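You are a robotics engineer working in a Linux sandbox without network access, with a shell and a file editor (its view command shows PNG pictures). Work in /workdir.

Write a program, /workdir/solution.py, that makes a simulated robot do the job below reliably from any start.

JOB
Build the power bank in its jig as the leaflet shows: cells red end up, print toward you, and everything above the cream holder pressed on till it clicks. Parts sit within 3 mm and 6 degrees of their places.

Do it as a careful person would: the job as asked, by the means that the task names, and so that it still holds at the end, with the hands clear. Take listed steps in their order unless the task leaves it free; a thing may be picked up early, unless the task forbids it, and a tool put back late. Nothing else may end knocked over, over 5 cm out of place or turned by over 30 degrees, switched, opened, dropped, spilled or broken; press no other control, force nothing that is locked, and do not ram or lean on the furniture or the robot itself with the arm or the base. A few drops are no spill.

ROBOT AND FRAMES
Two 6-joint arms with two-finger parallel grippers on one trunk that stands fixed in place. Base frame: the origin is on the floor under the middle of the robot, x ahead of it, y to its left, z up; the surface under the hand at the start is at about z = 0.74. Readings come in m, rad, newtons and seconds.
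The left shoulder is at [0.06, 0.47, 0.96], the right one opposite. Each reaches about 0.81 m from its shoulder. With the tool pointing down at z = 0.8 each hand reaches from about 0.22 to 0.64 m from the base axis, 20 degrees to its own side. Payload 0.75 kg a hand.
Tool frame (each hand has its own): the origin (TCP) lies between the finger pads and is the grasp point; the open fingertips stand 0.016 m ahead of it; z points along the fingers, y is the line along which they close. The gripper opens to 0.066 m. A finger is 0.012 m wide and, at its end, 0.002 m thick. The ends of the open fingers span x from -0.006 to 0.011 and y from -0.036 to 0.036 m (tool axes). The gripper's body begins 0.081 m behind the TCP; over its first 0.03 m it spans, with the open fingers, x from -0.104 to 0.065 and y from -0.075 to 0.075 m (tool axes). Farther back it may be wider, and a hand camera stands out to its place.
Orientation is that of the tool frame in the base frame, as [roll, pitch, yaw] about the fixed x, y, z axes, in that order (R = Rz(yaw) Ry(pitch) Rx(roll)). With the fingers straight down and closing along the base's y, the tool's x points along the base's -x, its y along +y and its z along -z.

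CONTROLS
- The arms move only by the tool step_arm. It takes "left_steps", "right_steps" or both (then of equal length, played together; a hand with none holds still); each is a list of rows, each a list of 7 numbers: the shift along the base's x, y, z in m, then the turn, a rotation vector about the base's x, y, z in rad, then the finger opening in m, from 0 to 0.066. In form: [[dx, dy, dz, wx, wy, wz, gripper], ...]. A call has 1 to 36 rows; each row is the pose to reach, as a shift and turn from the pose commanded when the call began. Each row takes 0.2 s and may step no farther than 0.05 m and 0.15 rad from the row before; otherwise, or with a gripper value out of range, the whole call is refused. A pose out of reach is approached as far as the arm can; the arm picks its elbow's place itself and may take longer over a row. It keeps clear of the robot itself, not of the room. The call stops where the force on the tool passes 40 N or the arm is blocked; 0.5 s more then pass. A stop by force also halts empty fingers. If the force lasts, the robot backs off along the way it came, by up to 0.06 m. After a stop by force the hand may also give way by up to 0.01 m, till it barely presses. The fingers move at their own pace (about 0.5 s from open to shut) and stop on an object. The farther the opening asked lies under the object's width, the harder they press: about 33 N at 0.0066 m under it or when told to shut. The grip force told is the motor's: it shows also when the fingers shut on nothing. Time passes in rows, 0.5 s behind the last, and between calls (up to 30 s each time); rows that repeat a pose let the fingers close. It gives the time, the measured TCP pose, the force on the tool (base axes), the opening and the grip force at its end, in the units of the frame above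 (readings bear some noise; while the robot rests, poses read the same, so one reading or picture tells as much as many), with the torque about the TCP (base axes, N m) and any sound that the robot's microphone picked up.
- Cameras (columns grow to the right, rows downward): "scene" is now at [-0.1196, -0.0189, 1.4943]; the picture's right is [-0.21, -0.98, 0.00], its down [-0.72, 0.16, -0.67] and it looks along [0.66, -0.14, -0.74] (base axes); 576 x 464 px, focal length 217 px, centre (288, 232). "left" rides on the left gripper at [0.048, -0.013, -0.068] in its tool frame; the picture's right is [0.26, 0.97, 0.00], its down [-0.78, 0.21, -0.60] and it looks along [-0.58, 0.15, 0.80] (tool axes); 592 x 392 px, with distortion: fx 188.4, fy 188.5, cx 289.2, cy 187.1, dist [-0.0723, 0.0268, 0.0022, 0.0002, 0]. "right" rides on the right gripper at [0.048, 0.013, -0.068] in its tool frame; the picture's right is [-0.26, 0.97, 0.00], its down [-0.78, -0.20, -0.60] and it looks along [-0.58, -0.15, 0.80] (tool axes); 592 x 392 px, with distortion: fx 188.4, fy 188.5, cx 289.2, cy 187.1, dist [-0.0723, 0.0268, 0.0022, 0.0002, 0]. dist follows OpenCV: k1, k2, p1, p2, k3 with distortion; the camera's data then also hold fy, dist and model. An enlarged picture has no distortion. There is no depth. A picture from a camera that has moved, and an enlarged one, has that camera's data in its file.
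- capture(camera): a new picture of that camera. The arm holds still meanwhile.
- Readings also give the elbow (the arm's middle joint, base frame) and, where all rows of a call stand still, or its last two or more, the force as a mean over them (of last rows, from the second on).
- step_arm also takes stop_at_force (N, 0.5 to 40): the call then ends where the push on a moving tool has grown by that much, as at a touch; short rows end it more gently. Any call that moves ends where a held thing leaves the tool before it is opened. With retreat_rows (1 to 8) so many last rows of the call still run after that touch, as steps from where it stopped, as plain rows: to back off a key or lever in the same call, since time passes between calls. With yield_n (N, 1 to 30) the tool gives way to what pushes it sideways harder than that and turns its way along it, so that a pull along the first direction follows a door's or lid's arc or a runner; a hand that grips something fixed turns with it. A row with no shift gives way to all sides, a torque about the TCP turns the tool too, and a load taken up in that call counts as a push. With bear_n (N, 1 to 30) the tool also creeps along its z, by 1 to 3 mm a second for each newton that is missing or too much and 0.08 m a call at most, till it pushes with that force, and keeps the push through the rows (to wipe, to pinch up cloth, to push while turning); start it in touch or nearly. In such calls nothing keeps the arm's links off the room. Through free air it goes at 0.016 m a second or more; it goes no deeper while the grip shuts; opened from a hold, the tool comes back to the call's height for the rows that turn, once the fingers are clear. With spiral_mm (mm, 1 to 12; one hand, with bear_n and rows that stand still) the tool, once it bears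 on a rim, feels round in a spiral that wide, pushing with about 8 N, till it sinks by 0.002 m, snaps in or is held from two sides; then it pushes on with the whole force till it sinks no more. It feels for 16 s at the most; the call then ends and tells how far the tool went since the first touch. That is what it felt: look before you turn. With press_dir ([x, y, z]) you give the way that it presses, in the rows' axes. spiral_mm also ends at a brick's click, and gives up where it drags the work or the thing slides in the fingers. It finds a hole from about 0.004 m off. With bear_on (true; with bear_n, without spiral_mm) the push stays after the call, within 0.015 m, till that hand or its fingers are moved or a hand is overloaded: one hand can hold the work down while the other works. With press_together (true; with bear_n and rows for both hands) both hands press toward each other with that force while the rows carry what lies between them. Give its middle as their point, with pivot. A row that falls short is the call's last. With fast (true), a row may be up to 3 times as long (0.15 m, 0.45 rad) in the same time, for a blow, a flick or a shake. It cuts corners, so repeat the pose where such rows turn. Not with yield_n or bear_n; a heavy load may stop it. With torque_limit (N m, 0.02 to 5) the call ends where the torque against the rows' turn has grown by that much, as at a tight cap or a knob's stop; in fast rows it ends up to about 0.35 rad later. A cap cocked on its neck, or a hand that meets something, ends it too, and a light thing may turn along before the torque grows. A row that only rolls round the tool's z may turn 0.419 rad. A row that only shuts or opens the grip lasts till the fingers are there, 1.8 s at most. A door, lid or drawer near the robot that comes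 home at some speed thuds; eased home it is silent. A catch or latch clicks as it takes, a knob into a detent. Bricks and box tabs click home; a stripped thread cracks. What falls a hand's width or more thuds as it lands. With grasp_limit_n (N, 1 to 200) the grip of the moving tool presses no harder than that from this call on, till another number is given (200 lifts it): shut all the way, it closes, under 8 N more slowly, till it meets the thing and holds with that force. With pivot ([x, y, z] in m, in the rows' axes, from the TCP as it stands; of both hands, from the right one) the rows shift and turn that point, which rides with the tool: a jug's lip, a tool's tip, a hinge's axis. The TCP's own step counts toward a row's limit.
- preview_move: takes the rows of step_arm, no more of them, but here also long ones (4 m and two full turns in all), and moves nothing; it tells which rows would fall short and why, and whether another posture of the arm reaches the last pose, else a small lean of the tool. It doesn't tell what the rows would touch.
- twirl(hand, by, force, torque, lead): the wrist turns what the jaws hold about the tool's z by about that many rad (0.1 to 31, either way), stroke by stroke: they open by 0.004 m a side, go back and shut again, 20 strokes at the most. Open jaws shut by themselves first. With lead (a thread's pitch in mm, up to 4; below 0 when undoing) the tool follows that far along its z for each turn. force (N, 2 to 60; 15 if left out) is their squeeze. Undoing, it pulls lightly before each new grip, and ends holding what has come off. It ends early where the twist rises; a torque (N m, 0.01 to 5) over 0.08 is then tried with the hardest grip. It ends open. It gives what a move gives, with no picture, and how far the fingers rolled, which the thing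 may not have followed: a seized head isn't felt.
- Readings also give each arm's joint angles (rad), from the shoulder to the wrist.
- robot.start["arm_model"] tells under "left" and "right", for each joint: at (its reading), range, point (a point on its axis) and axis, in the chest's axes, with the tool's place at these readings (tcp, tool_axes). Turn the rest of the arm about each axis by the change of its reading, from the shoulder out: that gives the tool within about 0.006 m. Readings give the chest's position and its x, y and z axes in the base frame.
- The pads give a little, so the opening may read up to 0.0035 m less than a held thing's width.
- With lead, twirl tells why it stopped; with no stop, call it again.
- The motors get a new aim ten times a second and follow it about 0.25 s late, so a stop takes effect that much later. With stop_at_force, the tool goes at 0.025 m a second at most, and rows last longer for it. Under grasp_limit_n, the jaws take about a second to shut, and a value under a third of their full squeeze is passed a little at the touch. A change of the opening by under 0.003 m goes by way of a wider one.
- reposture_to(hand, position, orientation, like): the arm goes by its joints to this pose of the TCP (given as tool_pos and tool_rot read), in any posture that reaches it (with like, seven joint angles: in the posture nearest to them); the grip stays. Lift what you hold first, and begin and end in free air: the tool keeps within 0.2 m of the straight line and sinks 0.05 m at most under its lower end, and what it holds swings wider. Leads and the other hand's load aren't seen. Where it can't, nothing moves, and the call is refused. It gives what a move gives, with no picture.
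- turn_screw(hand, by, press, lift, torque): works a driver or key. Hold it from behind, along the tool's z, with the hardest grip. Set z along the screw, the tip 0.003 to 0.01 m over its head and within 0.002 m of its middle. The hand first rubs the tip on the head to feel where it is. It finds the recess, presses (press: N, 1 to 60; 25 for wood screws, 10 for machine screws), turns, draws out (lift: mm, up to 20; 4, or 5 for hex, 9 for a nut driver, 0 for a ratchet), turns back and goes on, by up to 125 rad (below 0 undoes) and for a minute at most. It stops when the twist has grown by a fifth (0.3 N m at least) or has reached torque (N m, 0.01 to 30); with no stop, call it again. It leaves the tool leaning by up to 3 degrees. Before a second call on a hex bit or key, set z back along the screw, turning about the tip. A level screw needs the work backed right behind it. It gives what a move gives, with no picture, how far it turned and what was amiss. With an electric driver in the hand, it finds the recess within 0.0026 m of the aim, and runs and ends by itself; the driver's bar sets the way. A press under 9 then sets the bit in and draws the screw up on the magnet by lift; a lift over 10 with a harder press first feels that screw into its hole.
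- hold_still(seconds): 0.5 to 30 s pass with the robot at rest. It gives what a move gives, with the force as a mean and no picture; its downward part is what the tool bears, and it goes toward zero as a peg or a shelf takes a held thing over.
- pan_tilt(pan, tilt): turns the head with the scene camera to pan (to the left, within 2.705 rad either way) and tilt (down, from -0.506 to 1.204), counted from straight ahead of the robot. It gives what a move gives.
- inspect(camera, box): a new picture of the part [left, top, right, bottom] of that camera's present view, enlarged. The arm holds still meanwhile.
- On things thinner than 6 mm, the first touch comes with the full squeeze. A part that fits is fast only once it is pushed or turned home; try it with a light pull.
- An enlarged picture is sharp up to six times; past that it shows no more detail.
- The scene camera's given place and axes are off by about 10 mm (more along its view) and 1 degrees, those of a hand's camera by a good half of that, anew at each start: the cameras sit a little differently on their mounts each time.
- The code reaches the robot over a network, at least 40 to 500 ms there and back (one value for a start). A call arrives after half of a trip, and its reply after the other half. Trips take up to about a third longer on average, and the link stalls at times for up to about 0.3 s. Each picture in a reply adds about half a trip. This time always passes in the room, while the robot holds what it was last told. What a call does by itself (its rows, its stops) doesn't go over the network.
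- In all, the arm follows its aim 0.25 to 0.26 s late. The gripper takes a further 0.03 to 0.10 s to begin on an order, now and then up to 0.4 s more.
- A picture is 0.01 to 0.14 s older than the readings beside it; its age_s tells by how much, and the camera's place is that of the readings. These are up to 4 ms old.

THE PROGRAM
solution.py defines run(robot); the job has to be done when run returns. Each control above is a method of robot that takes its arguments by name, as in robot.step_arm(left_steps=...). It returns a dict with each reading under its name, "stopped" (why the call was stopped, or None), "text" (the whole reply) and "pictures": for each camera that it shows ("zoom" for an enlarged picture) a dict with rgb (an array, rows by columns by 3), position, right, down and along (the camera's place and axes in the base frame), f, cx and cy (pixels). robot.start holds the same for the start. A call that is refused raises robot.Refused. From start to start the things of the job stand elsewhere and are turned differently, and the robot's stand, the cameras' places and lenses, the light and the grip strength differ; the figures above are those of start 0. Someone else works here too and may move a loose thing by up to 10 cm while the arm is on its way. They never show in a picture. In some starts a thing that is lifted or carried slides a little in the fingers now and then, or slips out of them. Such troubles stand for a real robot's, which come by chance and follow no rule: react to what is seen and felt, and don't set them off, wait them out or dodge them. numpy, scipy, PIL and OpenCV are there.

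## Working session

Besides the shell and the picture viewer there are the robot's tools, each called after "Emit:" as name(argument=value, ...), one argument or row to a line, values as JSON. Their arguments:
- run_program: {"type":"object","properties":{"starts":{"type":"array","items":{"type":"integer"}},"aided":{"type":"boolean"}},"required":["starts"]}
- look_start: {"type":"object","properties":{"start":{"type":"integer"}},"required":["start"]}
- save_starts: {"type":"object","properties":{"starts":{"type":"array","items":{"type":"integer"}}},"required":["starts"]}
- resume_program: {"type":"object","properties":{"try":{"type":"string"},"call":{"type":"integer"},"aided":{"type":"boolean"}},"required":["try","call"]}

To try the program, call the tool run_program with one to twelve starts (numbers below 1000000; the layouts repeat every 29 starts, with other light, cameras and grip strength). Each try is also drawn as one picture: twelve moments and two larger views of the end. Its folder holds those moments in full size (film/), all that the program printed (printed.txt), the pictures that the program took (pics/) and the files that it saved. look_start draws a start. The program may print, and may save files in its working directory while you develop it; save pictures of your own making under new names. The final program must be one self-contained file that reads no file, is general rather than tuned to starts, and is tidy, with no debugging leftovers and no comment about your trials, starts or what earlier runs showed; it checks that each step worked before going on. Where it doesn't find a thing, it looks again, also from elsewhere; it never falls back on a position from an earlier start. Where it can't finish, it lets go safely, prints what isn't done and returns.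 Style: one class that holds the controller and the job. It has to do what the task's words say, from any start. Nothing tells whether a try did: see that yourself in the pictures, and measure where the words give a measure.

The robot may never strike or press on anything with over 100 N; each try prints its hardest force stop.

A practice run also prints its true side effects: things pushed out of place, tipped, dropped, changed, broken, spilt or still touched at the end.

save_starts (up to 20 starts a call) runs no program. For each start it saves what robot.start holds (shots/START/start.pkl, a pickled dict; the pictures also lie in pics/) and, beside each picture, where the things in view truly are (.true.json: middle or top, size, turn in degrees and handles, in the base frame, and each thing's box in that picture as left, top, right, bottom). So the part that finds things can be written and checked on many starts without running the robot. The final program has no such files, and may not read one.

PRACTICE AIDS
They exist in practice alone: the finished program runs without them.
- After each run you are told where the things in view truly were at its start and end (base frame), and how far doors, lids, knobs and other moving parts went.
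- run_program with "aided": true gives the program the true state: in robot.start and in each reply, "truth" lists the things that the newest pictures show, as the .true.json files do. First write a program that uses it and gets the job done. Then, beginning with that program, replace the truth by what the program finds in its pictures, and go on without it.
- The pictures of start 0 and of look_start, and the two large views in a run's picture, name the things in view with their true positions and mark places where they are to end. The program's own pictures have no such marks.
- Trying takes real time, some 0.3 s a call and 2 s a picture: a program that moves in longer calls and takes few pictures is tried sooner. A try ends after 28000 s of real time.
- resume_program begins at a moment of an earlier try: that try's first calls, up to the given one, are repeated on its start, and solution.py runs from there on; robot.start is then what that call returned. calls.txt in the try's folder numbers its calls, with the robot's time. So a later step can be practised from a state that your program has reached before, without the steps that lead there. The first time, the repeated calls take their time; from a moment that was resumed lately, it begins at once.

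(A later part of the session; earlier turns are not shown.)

Emit:
run_program(
  starts=[415,433,406,407,408,409,413,417,418,424,416,419],
  aided=true,
)

```text
start 415: the program ran to its end; ended at 2791 s after 1632 calls; force stops 0; side effects: none; picture: runs/047_start415/film.png
truly, at the start (base frame, m): teal battery cell middle [0.425, 0.482, 0.772], turned -153.0 degrees; teal battery cell middle [0.448, 0.343, 0.78], turned 130.0 degrees; teal battery cell middle [0.312, 0.25, 0.772], turned -66.0 degrees; teal battery cell middle [0.284, 0.134, 0.772], turned -3.0 degrees; teal battery cell middle [0.593, 0.485, 0.749], turned -176.0 degrees; teal battery cell middle [0.554, 0.37, 0.78], turned -101.0 degrees; teal battery cell middle [0.563, 0.248, 0.78], turned -6.0 degrees; teal battery cell middle [0.548, 0.213, 0.78], turned -95.0 degrees; cream cell holder middle [0.693, 0.417, 0.756], turned -115.0 degrees; red contact rail middle [0.487, 0.465, 0.756], turned 81.0 degrees; red contact rail middle [0.656, 0.287, 0.754], turned -178.0 degrees; green charge board middle [0.355, 0.115, 0.752], turned 77.0 degrees; white charge display middle [0.706, 0.207, 0.756], turned 87.0 degrees; grey case shell middle [0.552, -0.144, 0.792], turned -37.0 degrees; black case lid middle [0.55, -0.4, 0.756], turned 13.0 degrees; orange button cap middle [0.452, -0.053, 0.755], turned -84.0 degrees
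truly, at the end (base frame, m): teal battery cell middle [0.646, 0.047, 0.784], turned -160.0 degrees; teal battery cell middle [0.646, -0.005, 0.784], turned 72.0 degrees; teal battery cell middle [0.646, 0.073, 0.784], turned 10.0 degrees; teal battery cell middle [0.602, 0.021, 0.784], turned 80.0 degrees; teal battery cell middle [0.602, 0.073, 0.784], turned 124.0 degrees; teal battery cell middle [0.602, -0.005, 0.784], turned -160.0 degrees; teal battery cell middle [0.602, 0.047, 0.784], turned -90.0 degrees; teal battery cell middle [0.646, 0.021, 0.784], turned -139.0 degrees; cream cell holder middle [0.624, 0.034, 0.812], turned -90.0 degrees; red contact rail middle [0.602, 0.034, 0.816], turned 91.0 degrees; red contact rail middle [0.646, 0.034, 0.816], turned 91.0 degrees; green charge board middle [0.624, 0.034, 0.827], turned -90.0 degrees; white charge display middle [0.291, -0.007, 0.75], turned -115.0 degrees; grey case shell middle [0.528, -0.225, 0.792], turned -43.0 degrees; black case lid middle [0.55, -0.4, 0.756], turned 13.0 degrees; orange button cap middle [0.452, -0.053, 0.755], turned -84.0 degrees
ce:68 ce:30 ce:32 ce:34 ce:47 ce:28 ce:30 ce!:26 ce:31 ho:29 ra!:31 ra:45 ra:77 bo:66 di!:147 di!:111 di!:131 di!:154 di!:167 di!:162 di!:112 owed 1 left 7
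calls 1620 pics 586 real 3756 s cpu 1015

start 433: the program ran to its end; ended at 2186 s after 1490 calls; force stops 0; side effects: none; picture: runs/047_start433/film.png
truly, at the start (base frame, m): teal battery cell middle [0.431, 0.468, 0.749], turned 1.0 degrees; teal battery cell middle [0.448, 0.343, 0.78], turned 130.0 degrees; teal battery cell middle [0.448, 0.291, 0.78], turned 170.0 degrees; teal battery cell middle [0.396, 0.152, 0.772], turned 147.0 degrees; teal battery cell middle [0.605, 0.411, 0.78], turned 174.0 degrees; teal battery cell middle [0.555, 0.33, 0.78], turned -119.0 degrees; teal battery cell middle [0.513, 0.291, 0.78], turned -30.0 degrees; teal battery cell middle [0.699, 0.188, 0.78], turned -34.0 degrees; cream cell holder middle [0.684, 0.43, 0.756], turned 103.0 degrees; red contact rail middle [0.352, 0.394, 0.75], turned 161.0 degrees; red contact rail middle [0.35, 0.199, 0.75], turned 167.0 degrees; green charge board middle [0.364, 0.032, 0.751], turned 119.0 degrees; white charge display middle [0.39, -0.327, 0.748], turned -7.0 degrees; grey case shell middle [0.644, -0.201, 0.792], turned -50.0 degrees; black case lid middle [0.373, -0.165, 0.755], turned 82.0 degrees; orange button cap middle [0.499, -0.263, 0.755], turned 103.0 degrees
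truly, at the end (base frame, m): teal battery cell middle [0.601, 0.048, 0.784], turned -137.0 degrees; teal battery cell middle [0.645, 0.022, 0.784], turned 162.0 degrees; teal battery cell middle [0.645, 0.048, 0.784], turned 109.0 degrees; teal battery cell middle [0.645, -0.004, 0.784], turned 137.0 degrees; teal battery cell middle [0.601, -0.004, 0.784], turned 168.0 degrees; teal battery cell middle [0.601, 0.022, 0.784], turned -111.0 degrees; teal battery cell middle [0.645, 0.074, 0.784], turned -117.0 degrees; teal battery cell middle [0.601, 0.074, 0.784], turned -46.0 degrees; cream cell holder middle [0.622, 0.035, 0.812], turned 91.0 degrees; red contact rail middle [0.6, 0.035, 0.816], turned -89.0 degrees; red contact rail middle [0.644, 0.035, 0.816], turned -88.0 degrees; green charge board middle [0.622, 0.035, 0.827], turned -88.0 degrees; white charge display middle [0.623, 0.011, 0.832], turned -91.0 degrees; grey case shell middle [0.622, 0.035, 0.796], turned -90.0 degrees; black case lid middle [0.622, 0.034, 0.847], turned -90.0 degrees; orange button cap middle [0.623, -0.007, 0.842], turned 32.0 degrees
ce:75 ce:34 ce:38 ce:29 ce:29 ce:28 ce:31 ce:30 ho:98 ra:42 ra!:123 ra:110 bo:128 di:73 sh:86 li:91 bu:39 pl!:62 pl:52 pl:96 pl:126 owed 0 left 0
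calls 1479 pics 405 real 3064 s cpu 484

start 406: the program ran to its end; ended at 1968 s after 1301 calls; force stops 0; side effects: none; picture: runs/047_start406/film.png
truly, at the start (base frame, m): teal battery cell middle [0.448, 0.295, 0.78], turned 90.0 degrees; teal battery cell middle [0.448, 0.243, 0.78], turned 130.0 degrees; teal battery cell middle [0.448, 0.191, 0.78], turned 170.0 degrees; teal battery cell middle [0.374, 0.163, 0.772], turned 9.0 degrees; teal battery cell middle [0.546, 0.315, 0.78], turned -15.0 degrees; teal battery cell middle [0.513, 0.243, 0.78], turned -70.0 degrees; teal battery cell middle [0.513, 0.191, 0.78], turned -30.0 degrees; teal battery cell middle [0.513, 0.139, 0.78], turned 10.0 degrees; cream cell holder middle [0.653, 0.305, 0.762], turned 123.0 degrees; red contact rail middle [0.599, 0.088, 0.76], turned -146.0 degrees; red contact rail middle [0.41, 0.046, 0.754], turned 97.0 degrees; green charge board middle [0.5, 0.022, 0.76], turned -90.0 degrees; white charge display middle [0.501, -0.138, 0.756], turned 88.0 degrees; grey case shell middle [0.594, -0.244, 0.792], turned 44.0 degrees; black case lid middle [0.376, -0.318, 0.755], turned 83.0 degrees; orange button cap middle [0.453, -0.2, 0.755], turned -141.0 degrees
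truly, at the end (base frame, m): teal battery cell middle [0.645, -0.052, 0.784], turned -24.0 degrees; teal battery cell middle [0.6, -0.026, 0.784], turned 89.0 degrees; teal battery cell middle [0.645, -0.104, 0.784], turned 21.0 degrees; teal battery cell middle [0.645, -0.026, 0.784], turned -34.0 degrees; teal battery cell middle [0.645, -0.078, 0.784], turned -146.0 degrees; teal battery cell middle [0.601, -0.052, 0.784], turned 74.0 degrees; teal battery cell middle [0.601, -0.078, 0.784], turned -128.0 degrees; teal battery cell middle [0.601, -0.104, 0.784], turned -174.0 degrees; cream cell holder middle [0.622, -0.065, 0.812], turned 90.0 degrees; red contact rail middle [0.644, -0.065, 0.816], turned -91.0 degrees; red contact rail middle [0.6, -0.065, 0.816], turned -90.0 degrees; green charge board middle [0.622, -0.065, 0.827], turned -90.0 degrees; white charge display middle [0.622, -0.089, 0.832], turned -90.0 degrees; grey case shell middle [0.622, -0.065, 0.796], turned -90.0 degrees; black case lid middle [0.623, -0.065, 0.847], turned -90.0 degrees; orange button cap middle [0.623, -0.107, 0.842], turned 169.0 degrees
ce:62 ce:50 ce:64 ce:32 ce:50 ce!:42 ce:52 ce:66 ce:62 ho!:30 ho:53 ra:47 ra!:13 ra!:19 ra:72 bo:67 di:61 sh:80 li:63 bu:51 pl:52 pl:64 pl:74 owed 0 left 0
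calls 1286 pics 331 real 2675 s cpu 399

start 407: the program ran to its end; ended at 1795 s after 1217 calls; force stops 0; side effects: none; picture: runs/047_start407/film.png
truly, at the start (base frame, m): teal battery cell middle [0.415, 0.4, 0.772], turned -140.0 degrees; teal battery cell middle [0.448, 0.243, 0.78], turned 130.0 degrees; teal battery cell middle [0.448, 0.191, 0.78], turned 170.0 degrees; teal battery cell middle [0.417, -0.076, 0.78], turned -45.0 degrees; teal battery cell middle [0.527, 0.346, 0.772], turned 31.0 degrees; teal battery cell middle [0.513, 0.243, 0.78], turned -70.0 degrees; teal battery cell middle [0.513, 0.191, 0.78], turned -30.0 degrees; teal battery cell middle [0.553, 0.113, 0.78], turned 40.0 degrees; cream cell holder middle [0.65, 0.296, 0.763], turned -165.0 degrees; red contact rail middle [0.376, 0.223, 0.75], turned 45.0 degrees; red contact rail middle [0.535, 0.025, 0.754], turned -108.0 degrees; green charge board middle [0.407, -0.142, 0.759], turned 176.0 degrees; white charge display middle [0.692, -0.215, 0.756], turned -153.0 degrees; grey case shell middle [0.524, -0.305, 0.792], turned 53.0 degrees; black case lid middle [0.638, -0.45, 0.759], turned -14.0 degrees; orange button cap middle [0.394, -0.314, 0.747], turned 145.0 degrees
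truly, at the end (base frame, m): teal battery cell middle [0.645, -0.052, 0.784], turned 7.0 degrees; teal battery cell middle [0.645, -0.079, 0.784], turned 13.0 degrees; teal battery cell middle [0.601, -0.027, 0.784], turned 124.0 degrees; teal battery cell middle [0.646, -0.026, 0.784], turned -101.0 degrees; teal battery cell middle [0.645, -0.105, 0.784], turned -110.0 degrees; teal battery cell middle [0.601, -0.052, 0.784], turned -160.0 degrees; teal battery cell middle [0.601, -0.078, 0.784], turned -146.0 degrees; teal battery cell middle [0.601, -0.105, 0.784], turned -144.0 degrees; cream cell holder middle [0.623, -0.066, 0.812], turned -91.0 degrees; red contact rail middle [0.601, -0.066, 0.816], turned -90.0 degrees; red contact rail middle [0.645, -0.066, 0.816], turned -92.0 degrees; green charge board middle [0.623, -0.066, 0.827], turned -90.0 degrees; white charge display middle [0.623, -0.09, 0.832], turned -92.0 degrees; grey case shell middle [0.623, -0.066, 0.796], turned -90.0 degrees; black case lid middle [0.623, -0.066, 0.845], turned -90.0 degrees; orange button cap middle [0.623, -0.107, 0.842], turned -157.0 degrees
ce:45 ce:54 ce:65 ce:30 ce:53 ce:57 ce:59 ce:53 ho:51 ra:50 ra:72 bo:65 di:61 sh:61 li:63 bu:45 pl:74 pl:91 pl:85 owed 0 left 0
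calls 1196 pics 296 real 2446 s cpu 319

start 408: the program ran to its end; ended at 1819 s after 1186 calls; force stops 0; side effects: none; picture: runs/047_start408/film.png
truly, at the start (base frame, m): teal battery cell middle [0.338, 0.352, 0.772], turned -177.0 degrees; teal battery cell middle [0.448, 0.243, 0.78], turned 130.0 degrees; teal battery cell middle [0.305, 0.192, 0.772], turned -135.0 degrees; teal battery cell middle [0.351, 0.022, 0.772], turned -81.0 degrees; teal battery cell middle [0.534, 0.376, 0.749], turned -180.0 degrees; teal battery cell middle [0.513, 0.243, 0.78], turned -70.0 degrees; teal battery cell middle [0.513, 0.191, 0.78], turned -30.0 degrees; teal battery cell middle [0.545, 0.142, 0.78], turned -145.0 degrees; cream cell holder middle [0.608, 0.27, 0.763], turned -90.0 degrees; red contact rail middle [0.552, 0.225, 0.754], turned -93.0 degrees; red contact rail middle [0.68, 0.13, 0.754], turned 118.0 degrees; green charge board middle [0.388, -0.068, 0.752], turned -97.0 degrees; white charge display middle [0.509, -0.052, 0.756], turned -120.0 degrees; grey case shell middle [0.579, -0.209, 0.792], turned 39.0 degrees; black case lid middle [0.654, -0.368, 0.759], turned 8.0 degrees; white dust plug middle [0.424, -0.273, 0.758], turned 38.0 degrees
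truly, at the end (base frame, m): teal battery cell middle [0.644, -0.105, 0.784], turned 37.0 degrees; teal battery cell middle [0.645, -0.078, 0.784], turned -102.0 degrees; teal battery cell middle [0.644, -0.052, 0.784], turned 161.0 degrees; teal battery cell middle [0.644, -0.026, 0.784], turned -147.0 degrees; teal battery cell middle [0.601, -0.105, 0.784], turned -70.0 degrees; teal battery cell middle [0.6, -0.027, 0.784], turned -27.0 degrees; teal battery cell middle [0.6, -0.053, 0.784], turned -167.0 degrees; teal battery cell middle [0.601, -0.079, 0.784], turned 12.0 degrees; cream cell holder middle [0.622, -0.066, 0.812], turned -90.0 degrees; red contact rail middle [0.6, -0.065, 0.816], turned -90.0 degrees; red contact rail middle [0.644, -0.065, 0.816], turned 90.0 degrees; green charge board middle [0.622, -0.065, 0.827], turned -89.0 degrees; white charge display middle [0.623, -0.089, 0.832], turned -90.0 degrees; grey case shell middle [0.622, -0.065, 0.796], turned -90.0 degrees; black case lid middle [0.622, -0.065, 0.845], turned -90.0 degrees; orange button cap middle [0.623, -0.107, 0.841], turned 110.0 degrees
ce:53 ce:39 ce:54 ce:31 ce:52 ce:66 ce:71 ce:59 ho:45 ra:44 ra!:13 ra!:20 ra:65 bo:89 di:43 sh:74 li:76 bu:68 pl:39 pl:43 pl:47 owed 0 left 0
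calls 1152 pics 290 real 2364 s cpu 313

start 409: the program ran to its end; ended at 2253 s after 1278 calls; force stops 0; side effects: none; picture: runs/047_start409/film.png
truly, at the start (base frame, m): teal battery cell middle [0.491, 0.349, 0.772], turned 113.0 degrees; teal battery cell middle [0.448, 0.243, 0.78], turned 130.0 degrees; teal battery cell middle [0.385, 0.272, 0.772], turned 67.0 degrees; teal battery cell middle [0.362, 0.106, 0.772], turned -93.0 degrees; teal battery cell middle [0.549, 0.263, 0.78], turned 97.0 degrees; teal battery cell middle [0.513, 0.243, 0.78], turned -70.0 degrees; teal battery cell middle [0.513, 0.191, 0.78], turned -30.0 degrees; teal battery cell middle [0.534, 0.093, 0.78], turned -49.0 degrees; cream cell holder middle [0.608, 0.27, 0.763], turned -90.0 degrees; red contact rail middle [0.706, -0.143, 0.754], turned -73.0 degrees; red contact rail middle [0.513, -0.003, 0.754], turned 99.0 degrees; green charge board middle [0.384, -0.081, 0.753], turned -179.0 degrees; white charge display middle [0.535, -0.376, 0.756], turned 94.0 degrees; grey case shell middle [0.546, -0.214, 0.792], turned 28.0 degrees; black case lid middle [0.533, -0.494, 0.756], turned -89.0 degrees; orange button cap middle [0.377, -0.17, 0.747], turned -121.0 degrees
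truly, at the end (base frame, m): teal battery cell middle [0.602, -0.027, 0.784], turned 47.0 degrees; teal battery cell middle [0.645, -0.079, 0.784], turned -55.0 degrees; teal battery cell middle [0.645, -0.027, 0.784], turned -146.0 degrees; teal battery cell middle [0.601, -0.053, 0.784], turned -11.0 degrees; teal battery cell middle [0.601, -0.079, 0.784], turned 157.0 degrees; teal battery cell middle [0.601, -0.105, 0.784], turned -128.0 degrees; teal battery cell middle [0.645, -0.053, 0.784], turned -64.0 degrees; cream cell holder middle [0.623, -0.066, 0.812], turned -90.0 degrees; red contact rail middle [0.645, -0.066, 0.816], turned -91.0 degrees; red contact rail middle [0.601, -0.066, 0.816], turned 90.0 degrees; green charge board middle [0.623, -0.066, 0.827], turned -89.0 degrees; white charge display middle [0.624, -0.09, 0.832], turned -89.0 degrees; grey case shell middle [0.623, -0.066, 0.796], turned -90.0 degrees; black case lid middle [0.623, -0.066, 0.845], turned -90.0 degrees; orange button cap middle [0.624, -0.107, 0.842], turned 159.0 degrees; white dust plug middle [0.623, -0.03, 0.844], turned 92.0 degrees
ce:65 ce:46 ce:49 ce:30 ce:71 ce:63 ce:63 ce:46 ho:49 ra!:13 ra:44 ra!:36 ra!:27 ra:87 bo:80 di:50 sh:56 li:53 bu:46 pl:36 pl:82 pl:106 owed 0 left 0
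calls 1260 pics 319 real 2747 s cpu 385

start 413: the program ran to its end; ended at 1874 s after 1308 calls; force stops 0; side effects: none; picture: runs/047_start413/film.png
truly, at the start (base frame, m): teal battery cell middle [0.411, 0.348, 0.772], turned -6.0 degrees; teal battery cell middle [0.448, 0.243, 0.78], turned 130.0 degrees; teal battery cell middle [0.448, 0.191, 0.78], turned 170.0 degrees; teal battery cell middle [0.396, 0.124, 0.772], turned 116.0 degrees; teal battery cell middle [0.513, 0.295, 0.78], turned -110.0 degrees; teal battery cell middle [0.675, 0.261, 0.78], turned 55.0 degrees; teal battery cell middle [0.513, 0.191, 0.78], turned -30.0 degrees; teal battery cell middle [0.513, 0.139, 0.78], turned 10.0 degrees; cream cell holder middle [0.608, 0.27, 0.763], turned -90.0 degrees; red contact rail middle [0.416, 0.043, 0.754], turned 72.0 degrees; red contact rail middle [0.597, 0.36, 0.75], turned -9.0 degrees; green charge board middle [0.498, 0.017, 0.76], turned -90.0 degrees; white charge display middle [0.524, -0.144, 0.756], turned 14.0 degrees; grey case shell middle [0.628, -0.235, 0.792], turned -90.0 degrees; black case lid middle [0.48, -0.345, 0.759], turned 155.0 degrees; orange button cap middle [0.505, -0.104, 0.755], turned 153.0 degrees
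truly, at the end (base frame, m): teal battery cell middle [0.645, -0.052, 0.784], turned -103.0 degrees; teal battery cell middle [0.601, -0.027, 0.784], turned 155.0 degrees; teal battery cell middle [0.645, -0.104, 0.784], turned 15.0 degrees; teal battery cell middle [0.645, -0.026, 0.784], turned 71.0 degrees; teal battery cell middle [0.645, -0.079, 0.784], turned 124.0 degrees; teal battery cell middle [0.601, -0.078, 0.784], turned -125.0 degrees; teal battery cell middle [0.601, -0.053, 0.784], turned -121.0 degrees; teal battery cell middle [0.601, -0.104, 0.784], turned -22.0 degrees; cream cell holder middle [0.623, -0.065, 0.812], turned -90.0 degrees; red contact rail middle [0.645, -0.065, 0.816], turned -91.0 degrees; red contact rail middle [0.601, -0.066, 0.816], turned -90.0 degrees; green charge board middle [0.623, -0.066, 0.827], turned -90.0 degrees; white charge display middle [0.623, -0.09, 0.832], turned -90.0 degrees; grey case shell middle [0.623, -0.066, 0.796], turned -90.0 degrees; black case lid middle [0.623, -0.066, 0.845], turned -90.0 degrees; orange button cap middle [0.623, -0.107, 0.842], turned -139.0 degrees
ce:68 ce:124 ce:54 ce:32 ce:53 ce:61 ce:64 ce:52 ho:51 ra!:13 ra:48 ra:60 bo!:16 bo:72 di:59 sh:71 li:52 bu:44 pl:39 pl:45 pl!:24 pl!:51 pl:62 owed 0 left 0
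calls 1292 pics 331 real 2545 s cpu 349

start 417: the program ran to its end; ended at 2742 s after 1535 calls; force stops 0; side effects: none; picture: runs/047_start417/film.png
truly, at the start (base frame, m): teal battery cell middle [0.448, 0.295, 0.78], turned 90.0 degrees; teal battery cell middle [0.448, 0.243, 0.78], turned 130.0 degrees; teal battery cell middle [0.448, 0.191, 0.78], turned 170.0 degrees; teal battery cell middle [0.335, -0.028, 0.772], turned 149.0 degrees; teal battery cell middle [0.63, 0.393, 0.772], turned -65.0 degrees; teal battery cell middle [0.538, 0.229, 0.78], turned 67.0 degrees; teal battery cell middle [0.513, 0.191, 0.78], turned -30.0 degrees; teal battery cell middle [0.513, 0.139, 0.78], turned 10.0 degrees; cream cell holder middle [0.608, 0.27, 0.763], turned -90.0 degrees; red contact rail middle [0.583, 0.125, 0.76], turned -90.0 degrees; red contact rail middle [0.701, 0.142, 0.754], turned -106.0 degrees; green charge board middle [0.395, -0.001, 0.752], turned 106.0 degrees; white charge display middle [0.389, -0.437, 0.749], turned 169.0 degrees; grey case shell middle [0.53, -0.437, 0.792], turned 89.0 degrees; black case lid middle [0.707, -0.383, 0.759], turned 126.0 degrees; orange button cap middle [0.418, -0.361, 0.755], turned -10.0 degrees
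truly, at the end (base frame, m): teal battery cell middle [0.645, -0.052, 0.784], turned -23.0 degrees; teal battery cell middle [0.645, -0.078, 0.784], turned 48.0 degrees; teal battery cell middle [0.601, -0.026, 0.784], turned 106.0 degrees; teal battery cell middle [0.645, -0.026, 0.784], turned 102.0 degrees; teal battery cell middle [0.645, -0.105, 0.784], turned 127.0 degrees; teal battery cell middle [0.6, -0.052, 0.784], turned -46.0 degrees; teal battery cell middle [0.601, -0.078, 0.784], turned 171.0 degrees; cream cell holder middle [0.623, -0.066, 0.812], turned 90.0 degrees; red contact rail middle [0.601, -0.066, 0.816], turned -90.0 degrees; red contact rail middle [0.645, -0.065, 0.816], turned -91.0 degrees; green charge board middle [0.623, -0.065, 0.827], turned -90.0 degrees; white charge display middle [0.623, -0.089, 0.832], turned -90.0 degrees; grey case shell middle [0.623, -0.065, 0.796], turned -90.0 degrees; black case lid middle [0.623, -0.065, 0.845], turned -90.0 degrees; orange button cap middle [0.623, -0.107, 0.842], turned -98.0 degrees; white dust plug middle [0.623, -0.049, 0.843], turned 94.0 degrees
ce:48 ce:49 ce:51 ce:33 ce:51 ce!:14 ce:46 ce:49 ce:51 ho:43 ra:60 ra!:18 ra:70 bo:69 di!:38 di!:55 di:71 sh!:135 sh:59 li!:18 li!:74 li:34 bu:47 pl:45 pl:105 pl!:42 pl:76 owed 0 left 0
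calls 1512 pics 378 real 3225 s cpu 396

start 418: the program ran to its end; ended at 1690 s after 1248 calls; force stops 0; side effects: none; picture: runs/047_start418/film.png
truly, at the start (base frame, m): teal battery cell middle [0.391, 0.378, 0.772], turned -102.0 degrees; teal battery cell middle [0.448, 0.243, 0.78], turned 130.0 degrees; teal battery cell middle [0.372, 0.156, 0.749], turned -91.0 degrees; teal battery cell middle [0.347, -0.013, 0.772], turned -26.0 degrees; teal battery cell middle [0.573, 0.4, 0.772], turned 155.0 degrees; teal battery cell middle [0.714, 0.253, 0.78], turned -32.0 degrees; teal battery cell middle [0.513, 0.191, 0.78], turned -30.0 degrees; teal battery cell middle [0.541, 0.132, 0.78], turned -85.0 degrees; cream cell holder middle [0.641, 0.278, 0.763], turned 94.0 degrees; red contact rail middle [0.531, 0.052, 0.754], turned -71.0 degrees; red contact rail middle [0.409, 0.089, 0.754], turned 13.0 degrees; green charge board middle [0.506, -0.147, 0.759], turned 6.0 degrees; white charge display middle [0.702, -0.263, 0.756], turned -13.0 degrees; grey case shell middle [0.356, -0.347, 0.789], turned 141.0 degrees; black case lid middle [0.351, -0.185, 0.755], turned 143.0 degrees; white dust plug middle [0.477, -0.441, 0.758], turned 120.0 degrees
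truly, at the end (base frame, m): teal battery cell middle [0.646, -0.104, 0.784], turned 33.0 degrees; teal battery cell middle [0.601, -0.026, 0.784], turned 79.0 degrees; teal battery cell middle [0.646, -0.052, 0.784], turned -136.0 degrees; teal battery cell middle [0.645, -0.026, 0.784], turned -76.0 degrees; teal battery cell middle [0.646, -0.078, 0.784], turned 91.0 degrees; teal battery cell middle [0.602, -0.104, 0.784], turned -154.0 degrees; teal battery cell middle [0.602, -0.052, 0.784], turned 150.0 degrees; teal battery cell middle [0.602, -0.078, 0.784], turned 99.0 degrees; cream cell holder middle [0.623, -0.065, 0.812], turned -90.0 degrees; red contact rail middle [0.645, -0.065, 0.816], turned -91.0 degrees; red contact rail middle [0.601, -0.065, 0.816], turned -89.0 degrees; green charge board middle [0.623, -0.065, 0.827], turned -89.0 degrees; white charge display middle [0.624, -0.089, 0.832], turned -89.0 degrees; grey case shell middle [0.623, -0.065, 0.796], turned -89.0 degrees; black case lid middle [0.623, -0.065, 0.845], turned -89.0 degrees; orange button cap middle [0.624, -0.106, 0.842], turned 88.0 degrees
ce:58 ce:44 ce:48 ce:27 ce:50 ce:62 ce:62 ce:44 ho:56 ra:60 ra:61 bo:34 di:60 sh:66 li:70 bu!:39 bu!:78 bu:57 pl:38 pl:83 pl:68 owed 0 left 0
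calls 1227 pics 323 real 2441 s cpu 323

start 424: the program ran to its end; ended at 1640 s after 1150 calls; force stops 0; side effects: none; picture: runs/047_start424/film.png
truly, at the start (base frame, m): teal battery cell middle [0.478, 0.308, 0.78], turned 161.0 degrees; teal battery cell middle [0.448, 0.243, 0.78], turned 130.0 degrees; teal battery cell middle [0.448, 0.191, 0.78], turned 170.0 degrees; teal battery cell middle [0.375, -0.094, 0.749], turned -90.0 degrees; teal battery cell middle [0.55, 0.313, 0.78], turned -150.0 degrees; teal battery cell middle [0.513, 0.243, 0.78], turned -70.0 degrees; teal battery cell middle [0.513, 0.191, 0.78], turned -30.0 degrees; teal battery cell middle [0.622, 0.127, 0.78], turned 160.0 degrees; cream cell holder middle [0.608, 0.27, 0.763], turned -90.0 degrees; red contact rail middle [0.54, -0.07, 0.754], turned -80.0 degrees; red contact rail middle [0.701, 0.29, 0.754], turned -72.0 degrees; green charge board middle [0.367, -0.019, 0.752], turned 121.0 degrees; white charge display middle [0.541, 0.039, 0.756], turned -99.0 degrees; grey case shell middle [0.728, -0.407, 0.791], turned 117.0 degrees; black case lid middle [0.477, -0.337, 0.759], turned 174.0 degrees; white dust plug middle [0.62, -0.241, 0.758], turned 87.0 degrees
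truly, at the end (base frame, m): teal battery cell middle [0.645, -0.052, 0.784], turned 41.0 degrees; teal battery cell middle [0.645, -0.078, 0.784], turned 55.0 degrees; teal battery cell middle [0.6, -0.027, 0.784], turned 95.0 degrees; teal battery cell middle [0.645, -0.026, 0.784], turned -179.0 degrees; teal battery cell middle [0.645, -0.104, 0.784], turned 107.0 degrees; teal battery cell middle [0.601, -0.052, 0.784], turned -146.0 degrees; teal battery cell middle [0.601, -0.079, 0.784], turned -90.0 degrees; teal battery cell middle [0.601, -0.105, 0.784], turned 94.0 degrees; cream cell holder middle [0.623, -0.066, 0.812], turned 90.0 degrees; red contact rail middle [0.645, -0.065, 0.816], turned -91.0 degrees; green charge board middle [0.623, -0.066, 0.827], turned -90.0 degrees; white charge display middle [0.623, -0.09, 0.832], turned -90.0 degrees; grey case shell middle [0.623, -0.066, 0.796], turned -90.0 degrees; black case lid middle [0.623, -0.066, 0.845], turned -90.0 degrees; orange button cap middle [0.623, -0.107, 0.841], turned -100.0 degrees; white dust plug middle [0.622, -0.028, 0.843], turned 91.0 degrees
ce:45 ce:52 ce:52 ce:28 ce:55 ce:48 ce:46 ce:49 ho:47 ra:61 ra:62 bo!:15 bo:73 di:51 sh:62 li!:109 li:44 bu:53 pl:42 pl:42 pl:36 owed 0 left 0
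calls 1135 pics 286 real 2210 s cpu 279

start 416: the program ran to its end; ended at 1891 s after 1358 calls; force stops 2, the hardest at 40 N; side effects: none; picture: runs/047_start416/film.png
truly, at the start (base frame, m): teal battery cell middle [0.448, 0.295, 0.78], turned 90.0 degrees; teal battery cell middle [0.448, 0.243, 0.78], turned 130.0 degrees; teal battery cell middle [0.448, 0.191, 0.78], turned 170.0 degrees; teal battery cell middle [0.309, 0.049, 0.772], turned -161.0 degrees; teal battery cell middle [0.533, 0.331, 0.78], turned 21.0 degrees; teal battery cell middle [0.721, 0.238, 0.78], turned -120.0 degrees; teal battery cell middle [0.7, 0.174, 0.78], turned 16.0 degrees; teal battery cell middle [0.694, 0.133, 0.78], turned 29.0 degrees; cream cell holder middle [0.608, 0.27, 0.763], turned -90.0 degrees; red contact rail middle [0.488, -0.122, 0.754], turned -107.0 degrees; red contact rail middle [0.411, -0.019, 0.754], turned 133.0 degrees; green charge board middle [0.524, -0.211, 0.76], turned -19.0 degrees; white charge display middle [0.355, -0.395, 0.748], turned -112.0 degrees; grey case shell middle [0.364, -0.238, 0.789], turned -67.0 degrees; black case lid middle [0.668, -0.345, 0.759], turned 89.0 degrees; white dust plug middle [0.304, -0.044, 0.75], turned 125.0 degrees
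truly, at the end (base frame, m): teal battery cell middle [0.645, -0.052, 0.784], turned -31.0 degrees; teal battery cell middle [0.601, -0.026, 0.784], turned 58.0 degrees; teal battery cell middle [0.645, -0.078, 0.784], turned 117.0 degrees; teal battery cell middle [0.646, -0.104, 0.784], turned -114.0 degrees; teal battery cell middle [0.602, -0.078, 0.784], turned 101.0 degrees; teal battery cell middle [0.601, -0.052, 0.784], turned -75.0 degrees; cream cell holder middle [0.623, -0.065, 0.812], turned -90.0 degrees; red contact rail middle [0.645, -0.065, 0.816], turned 89.0 degrees; red contact rail middle [0.601, -0.065, 0.816], turned 90.0 degrees; green charge board middle [0.623, -0.065, 0.827], turned -90.0 degrees; white charge display middle [0.623, -0.089, 0.832], turned -92.0 degrees; grey case shell middle [0.623, -0.065, 0.796], turned -89.0 degrees; black case lid middle [0.623, -0.065, 0.847], turned -89.0 degrees; orange button cap middle [0.623, -0.106, 0.842], turned 8.0 degrees; white dust plug middle [0.623, -0.028, 0.844], turned 90.0 degrees; white dust plug middle [0.623, -0.068, 0.844], turned 90.0 degrees
ce:61 ce:47 ce:37 ce:30 ce:68 ce:51 ce:60 ce:52 ho:51 ra:46 ra:74 bo:78 di:44 sh:52 li:79 bu:44 pl:62 pl!:44 pl!:94 pl:65 pl!:40 pl:101 owed 0 left 0
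calls 1342 pics 329 real 2551 s cpu 310

start 419: the program ran to its end; ended at 1900 s after 1247 calls; force stops 0; side effects: none; picture: runs/047_start419/film.png
truly, at the start (base frame, m): teal battery cell middle [0.589, 0.421, 0.772], turned 48.0 degrees; teal battery cell middle [0.473, 0.31, 0.78], turned 82.0 degrees; teal battery cell middle [0.448, 0.191, 0.78], turned 170.0 degrees; teal battery cell middle [0.394, 0.002, 0.772], turned 103.0 degrees; teal battery cell middle [0.667, 0.385, 0.772], turned 131.0 degrees; teal battery cell middle [0.513, 0.243, 0.78], turned -70.0 degrees; teal battery cell middle [0.513, 0.191, 0.78], turned -30.0 degrees; teal battery cell middle [0.694, 0.159, 0.78], turned 78.0 degrees; cream cell holder middle [0.608, 0.27, 0.763], turned -90.0 degrees; red contact rail middle [0.507, -0.08, 0.754], turned 102.0 degrees; red contact rail middle [0.718, 0.234, 0.754], turned 17.0 degrees; green charge board middle [0.376, 0.318, 0.753], turned -158.0 degrees; white charge display middle [0.641, -0.163, 0.756], turned -169.0 degrees; grey case shell middle [0.375, -0.138, 0.789], turned -79.0 degrees; black case lid middle [0.59, -0.35, 0.759], turned -89.0 degrees; white dust plug middle [0.344, 0.009, 0.75], turned 103.0 degrees
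truly, at the end (base frame, m): teal battery cell middle [0.646, -0.025, 0.784], turned -21.0 degrees; teal battery cell middle [0.602, -0.025, 0.784], turned 89.0 degrees; teal battery cell middle [0.601, -0.051, 0.784], turned 46.0 degrees; teal battery cell middle [0.646, -0.052, 0.784], turned 175.0 degrees; teal battery cell middle [0.646, -0.077, 0.784], turned 51.0 degrees; teal battery cell middle [0.601, -0.077, 0.784], turned -112.0 degrees; teal battery cell middle [0.601, -0.103, 0.784], turned 38.0 degrees; teal battery cell middle [0.646, -0.103, 0.784], turned -29.0 degrees; cream cell holder middle [0.623, -0.064, 0.812], turned 89.0 degrees; red contact rail middle [0.601, -0.064, 0.816], turned 90.0 degrees; red contact rail middle [0.645, -0.064, 0.816], turned -92.0 degrees; green charge board middle [0.623, -0.064, 0.827], turned -91.0 degrees; white charge display middle [0.623, -0.088, 0.832], turned -90.0 degrees; grey case shell middle [0.623, -0.064, 0.796], turned -90.0 degrees; black case lid middle [0.623, -0.064, 0.845], turned -90.0 degrees; orange button cap middle [0.623, -0.106, 0.841], turned 98.0 degrees
ce:80 ce:39 ce:46 ce:29 ce:55 ce:51 ce:68 ce:64 ho:50 ra:60 ra:68 bo!:14 bo:108 di:45 sh:50 li:51 bu:53 pl:47 pl:72 pl:108 owed 0 left 0
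calls 1221 pics 310 real 2554 s cpu 346
```

```bash
cd /workdir; for s in 433 406 407 408 409 413 417 418 424 416 419; do echo "#### $s"; grep -n "^==\|Snag\|SOUND\|STOPPED" runs/047_start$s/log.txt | awk '/==/{h=$2; c=$0; sub(/.*call /,"",c); sub(/ real.*/,"",c); next} /Snag|pop|STOPPED/{print "   " h, c, $0}' | cut -c1-150; done
```

```text
#### 433
   rail 488 396:Snag: the rail does not get into a fit grasp.
   plug 1138 732:Snag: the plug is not in its seat.
#### 406
   cell 312 215:  STOPPED 351 stopped in row 7 (right hand): the held thing left the tool; the commanded pose is now the measured one
   cell 312 216:Snag: the cell slipped out of the fingers.
   holder 534 349:Snag: the holder is not where it was.
   rail 664 413:Snag: the way leads out of reach.
   rail 677 420:Snag: the rail was hard to take and has been shoved aside.
#### 407
#### 408
   rail 569 378:Snag: the rail is not where it was.
   rail 582 385:Snag: the rail was hard to take and has been shoved aside.
#### 409
   rail 538 352:Snag: the rail is not where it was.
   rail 595 394:Snag: the rail was hard to take and has been shoved aside.
   rail 631 404:Snag: the rail was hard to take and has been shoved aside.
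#### 413
   rail 630 392:Snag: the way leads out of reach.
   board 751 462:Snag: the board is not where it was.
   plug 1149 714:Snag: the fingers missed the plug.
   plug 1173 741:Snag: the fingers missed the plug.
#### 417
   cell 287 183:Snag: the cell is not where it was.
   rail 550 350:Snag: the rail was hard to take and has been shoved aside.
   display 707 454:Snag: the display slipped out of the fingers.
   display 707 455:  STOPPED 743 stopped in row 1 (left hand): the held thing left the tool; the commanded pose is now the measured one
   display 745 490:  STOPPED 796 stopped in row 1 (left hand): the held thing left the tool; the commanded pose is now the measured one
   display 745 491:Snag: the display slipped out of the fingers.
   shell 871 601:Snag: the shell does not enter its seat.
   lid 1065 648:  STOPPED 1080 stopped in row 7 (right hand): the held thing left the tool; the commanded pose is now the measured one
   lid 1065 649:Snag: the lid slipped out of the fingers.
   lid 1083 690:Snag: the way leads out of reach.
   plug 1388 842:Snag: the way leads out of reach.
#### 418
   button 858 576:Snag: the fingers missed the button.
   button 897 624:Snag: the button does not go home.
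#### 424
   board 602 377:Snag: the board is not where it was.
   shell 741 484:  SOUND 788 heard pop
   lid 803 547:Snag: the way leads out of reach.
#### 416
   plug 992 636:  STOPPED 1026 stopped in row 2 (right hand): the force on the tool passed its limit at 40 N (the readings are from after the stop); t
   plug 992 637:Snag: the right arm was stopped.
   plug 1036 703:Snag: the way leads out of reach.
   plug 1195 759:  STOPPED 1226 stopped in row 2 (right hand): the force on the tool passed its limit at 40 N (the readings are from after the stop); 
   plug 1195 760:Snag: the right arm was stopped.
#### 419
   board 667 402:Snag: the board is not where it was.
```

```bash
cd /workdir; sed -n '/== display/,$p' runs/047_start415/log.txt | grep -v REFUSED | cut -c1-140 | grep -v "stack\|  thing\|  F \|far \|near \| at  " | head -130
```

```text
== display [24.  0. 75.] call 632 real 1417 owed 0 try 0
   examined display 1.66 [ 0.3  1.4 -0.7 -1.4 -3.6 -2.6] tilt 1
   vote display 1.0 0 639
  chart [19.1 20.3]
  start 29.9 left [-0. -0. 12.] 0.02
   opening 18.8 for 20.0
   652 in hand 0.87/97 [-0.4  0.3  0.9] [  5. -20.   3.] sd [0.1 0.7 0.1] [ 5.  7. 15.]
   vote display 0 1.0 652
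  move left pass 30.1
   656 in hand 0.84/97 [-0.2 -0.   0.3] [ 1. -0.  2.] sd [0.4 0.4 0.5] [14.  6. 12.]
   vote display 0 1.0 656
   opening 2.8 for 3.5
   672 in hand 0.86/41 [-3.2  0.2  0.1] [ 12. -24. -46.] sd [0.6 0.6 0.6] [26. 27. 14.]
   vote display 0 1.0 672
  move right pass 24.6
   677 in hand 0.78/47 [-0.5  0.7  0.7] [ 6. 45. -9.] sd [1.  0.1 0.4] [11. 22. 24.]
   vote display 0 1.0 677
   opening 25.5 for 26.3
   689 in hand 0.86/137 [-0.5  0.2  1.4] [ 15. -20.   2.] sd [0.2 0.4 0.6] [13.  8.  8.]
   vote display 0 1.0 689
  move left seat 15.8
   lowest 0.0015 [-1.1 -0.7 -0.3  0.1  0.4  0.5  0.5  0.5  0.5]
   vote display 0 1.0 695
   peck 698 [0. 0.] 0.8 [-1.5  0.  13. ] [ 0.7 -1.7  4.3] [-22.  16.  -1.] [12.6, -9.3, -0.4]
   peck 704 [0. 0.] 0.2 [-1.8  0.1 10.8] [-0.  -1.5  3.9] [-27.  17.  -5.] [11.9, -11.6, -1.3]
   peck 710 [0.  0.2] 1.2 [-1.1  0.3 12.9] [ 0.9 -1.1  4.3] [-22.  16.  -4.] [11.4, -8.7, 1.1]
   peck 721 [0.2 0.2] 1.3 [-0.6 -0.  11.4] [ 0.8 -1.1  4.2] [-24.  19.  -2.] [10.0, -8.8, 0.0]
   sunk [ 1.1 -0.6  5.5] [ 4. -1.  1.] [15.6, -13.3, -3.2]
   peck 725 [0.2 0.5] 0.6 [-1.6  0.7 12.2] [1.6 1.2 5.3] [-19.   9.   1.] [14.3, -13.3, -3.1]
   peck 730 [0.5 0.2] 0.9 [-1.9 -0.1 10.1] [ 0.8 -2.1  4.3] [-28.  17.  -7.] [10.7, -10.3, 0.3]
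   sunk [ 1.4 -2.4  5.4] [ 4. -1. -1.] [14.5, -12.3, -2.9]
   peck 739 [0.5 0.2] 2.3 [ 0.3  1.  12.2] [ 3.5 -1.3 11.1] [-20.   4.  -4.] [10.1, -10.0, 2.0]
   peck 745 [0.2 0.2] 1.7 [-0.4  0.2 12.8] [ 3.6 -0.4 11.6] [-12.   4.  -2.] [9.8, -9.3, 2.2]
   peck 751 [0.5 0. ] 2.3 [-0.2  1.4 11.7] [ 4.7  1.  12.3] [-12.   7.  -0.] [10.0, -8.0, 3.5]
   peck 759 [0.5 0. ] 1.7 [-1.8 -1.  13.4] [ 3.5 -3.5  6. ] [-16.  12.  -6.] [12.2, -10.0, -0.5]
   peck 763 [0.5 0. ] 0.6 [-1.6 -0.1 10. ] [ 2.  -3.4  5. ] [-22.  12.  -6.] [14.0, -11.7, -1.0]
   peck 769 [0.5 0. ] 0.9 [-1.8 -0.4  9.9] [ 2.4 -3.4  4.8] [-19.  11.  -5.] [13.2, -11.3, -1.0]
Snag: the display does not enter its seat.
   776 down  [-0.1 -0.6 -2.1] [-5.  3.  1.] 
== display [24.  0. 75.] call 779 real 1674 owed 1 try 1
   gone display -0.08
     scene white 0.76 [  46. -333.   10.] 1.06 plug
     scene white 0.40 [221. -54.  10.] 0.00 
     scene white 0.35 [211. -74.  10.] 0.00 
     scene white 0.34 [234. -37.  10.] 0.00 
     scene white 0.26 [200. -91.  10.] 0.00 
     scene white 0.23 [ 455. -117.   10.] 0.25 display
     scene white 0.22 [-117. -419.   10.] 0.63 display
   doubt plug 1.06 [  45. -332.   -8.] plug 1.30
   doubt display 0.63 [-109. -421.   -8.] display -0.11
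     scene white 0.40 [221. -54.  10.] 0.00 
     scene white 0.34 [234. -37.  10.] 0.00 
     scene white 0.34 [211. -74.  10.] 0.00 
     scene white 0.26 [200. -91.  10.] 0.00 
     scene white 0.23 [ 455. -117.   10.] 0.66 display
     scene white 0.21 [452. -95.  10.] 0.00 
     scene white 0.21 [ 325. -420.   10.] 0.61 display
   doubt display 0.61 [ 337. -420.   -8.] display -0.05
     right white 0.28 [121. -83.  10.] 0.48 plug
     right white 0.28 [ 109. -100.   10.] 0.38 display
     right white 0.25 [133. -67.  10.] 0.47 plug
     right white 0.23 [146. -51.  10.] 0.50 plug
     right white 0.21 [ 204. -146.   10.] 0.39 plug
     right white 0.21 [ 216. -130.   10.] 0.11 display
     right white 0.20 [ 228. -113.   10.] -0.21 plug
     left white 0.19 [-100. -446.   10.] 0.60 display
     left white 0.14 [-120. -446.   10.] 0.56 display
     left white 0.11 [-282. -446.   10.] 0.88 display
     left white 0.11 [-141. -446.   10.] 0.66 display
     left white 0.10 [-249. -446.   10.] 0.71 display
     left white 0.10 [-224. -446.   10.] 0.73 display
     left white 0.10 [-161. -446.   10.] 0.72 display
   doubt display 0.88 [-288. -453.   -5.] display 0.71
   doubt display 0.73 [-231. -451.   -8.] display 0.70
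   doubt display 0.72 [-162. -456.   -8.] display 0.69
   doubt display 0.71 [-252. -452.   -8.] display 0.70
   doubt display 0.66 [-135. -452.   -8.] display 0.72
   doubt display 0.60 [-103. -451.   -8.] display 0.63
   doubt display 0.56 [-120. -457.   -8.] display 0.71
     right white 0.13 [439. -27.  10.] 0.64 plug
     right white 0.11 [ 398. -151.   10.] -inf display
     right white 0.10 [ 398. -181.   10.] -inf display
     right white 0.10 [ 398. -204.   10.] -inf display
     right white 0.50 [454. -88.  10.] 0.42 display
     right white 0.43 [ 459. -107.   10.] 0.42 display
     right white 0.42 [449. -69.  10.] 0.44 display
     right white 0.30 [439. -26.  10.] 0.43 display
     right white 0.26 [473. -92.  10.] 0.42 display
     right white 0.21 [ 478. -114.   10.] 0.39 plug
     right white 0.19 [445. -48.  10.] 0.23 display
     left white 0.12 [-119. -217.   10.] -inf display
     left white 0.10 [-142. -217.   10.] -inf display
     left white 0.10 [ -98. -159.   10.] 0.41 display
     left white 0.10 [-223. -181.   10.] 0.00 
     left white 0.09 [-162. -217.   10.] -inf display
     left white 0.08 [-190. -167.   10.] -inf display
     left white 0.08 [ -51. -155.   10.] -inf display
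     right white 0.22 [217. -75.  10.] 0.00 
     right white 0.17 [200. -19.  10.] 0.23 plug
     right white 0.17 [229. -59.  10.] 0.00 
     right white 0.13 [216. -31.  10.] -inf display
     right white 0.09 [234. -40.  10.] -inf display
     left white 0.14 [211. -74.  10.] 0.33 plug
     left white 0.13 [195. -63.  10.] 0.34 plug
     left white 0.12 [ 164. -215.   10.] -inf display
     left white 0.12 [ 122. -215.   10.] -inf display
     left white 0.11 [  46. -214.   10.] -inf display
     left white 0.11 [ 102. -215.   10.] -inf display
     left white 0.11 [ 143. -215.   10.] -inf display
     right white 0.19 [225. -49.  10.] 0.37 plug
     right white 0.14 [209. -37.  10.] -inf display
     right white 0.13 [193. -25.  10.] -inf display
     right white 0.07 [178. -13.  10.] -inf display
     right white 0.33 [198. -85.  10.] 0.00 
     right white 0.31 [ 186. -101.   10.] 0.00 
     right white 0.27 [210. -68.  10.] 0.00 
     right white 0.26 [ 158. -111.   10.] 0.24 plug
     right white 0.25 [ 142. -132.   10.] 0.16 display
     right white 0.16 [179. -82.  10.] -inf display
     right white 0.14 [227. -57.  10.] 0.00 
     right white 0.24 [120. -93.  10.] 0.71 plug
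     right white 0.23 [ 233. -118.   10.] -0.46 plug
     right white 0.23 [137. -71.  10.] 0.59 plug
     right white 0.22 [148. -55.  10.] 0.36 plug
     right white 0.22 [ 221. -135.   10.] -0.38 plug
     right white 0.20 [221. -42.  10.] 0.38 plug
     right white 0.19 [161. -38.  10.] 0.39 plug
     right white 0.33 [455. -93.  10.] 0.37 plug
     right white 0.29 [ 461. -112.   10.] 0.32 display
     right white 0.24 [452. -73.  10.] 0.26 plug
```

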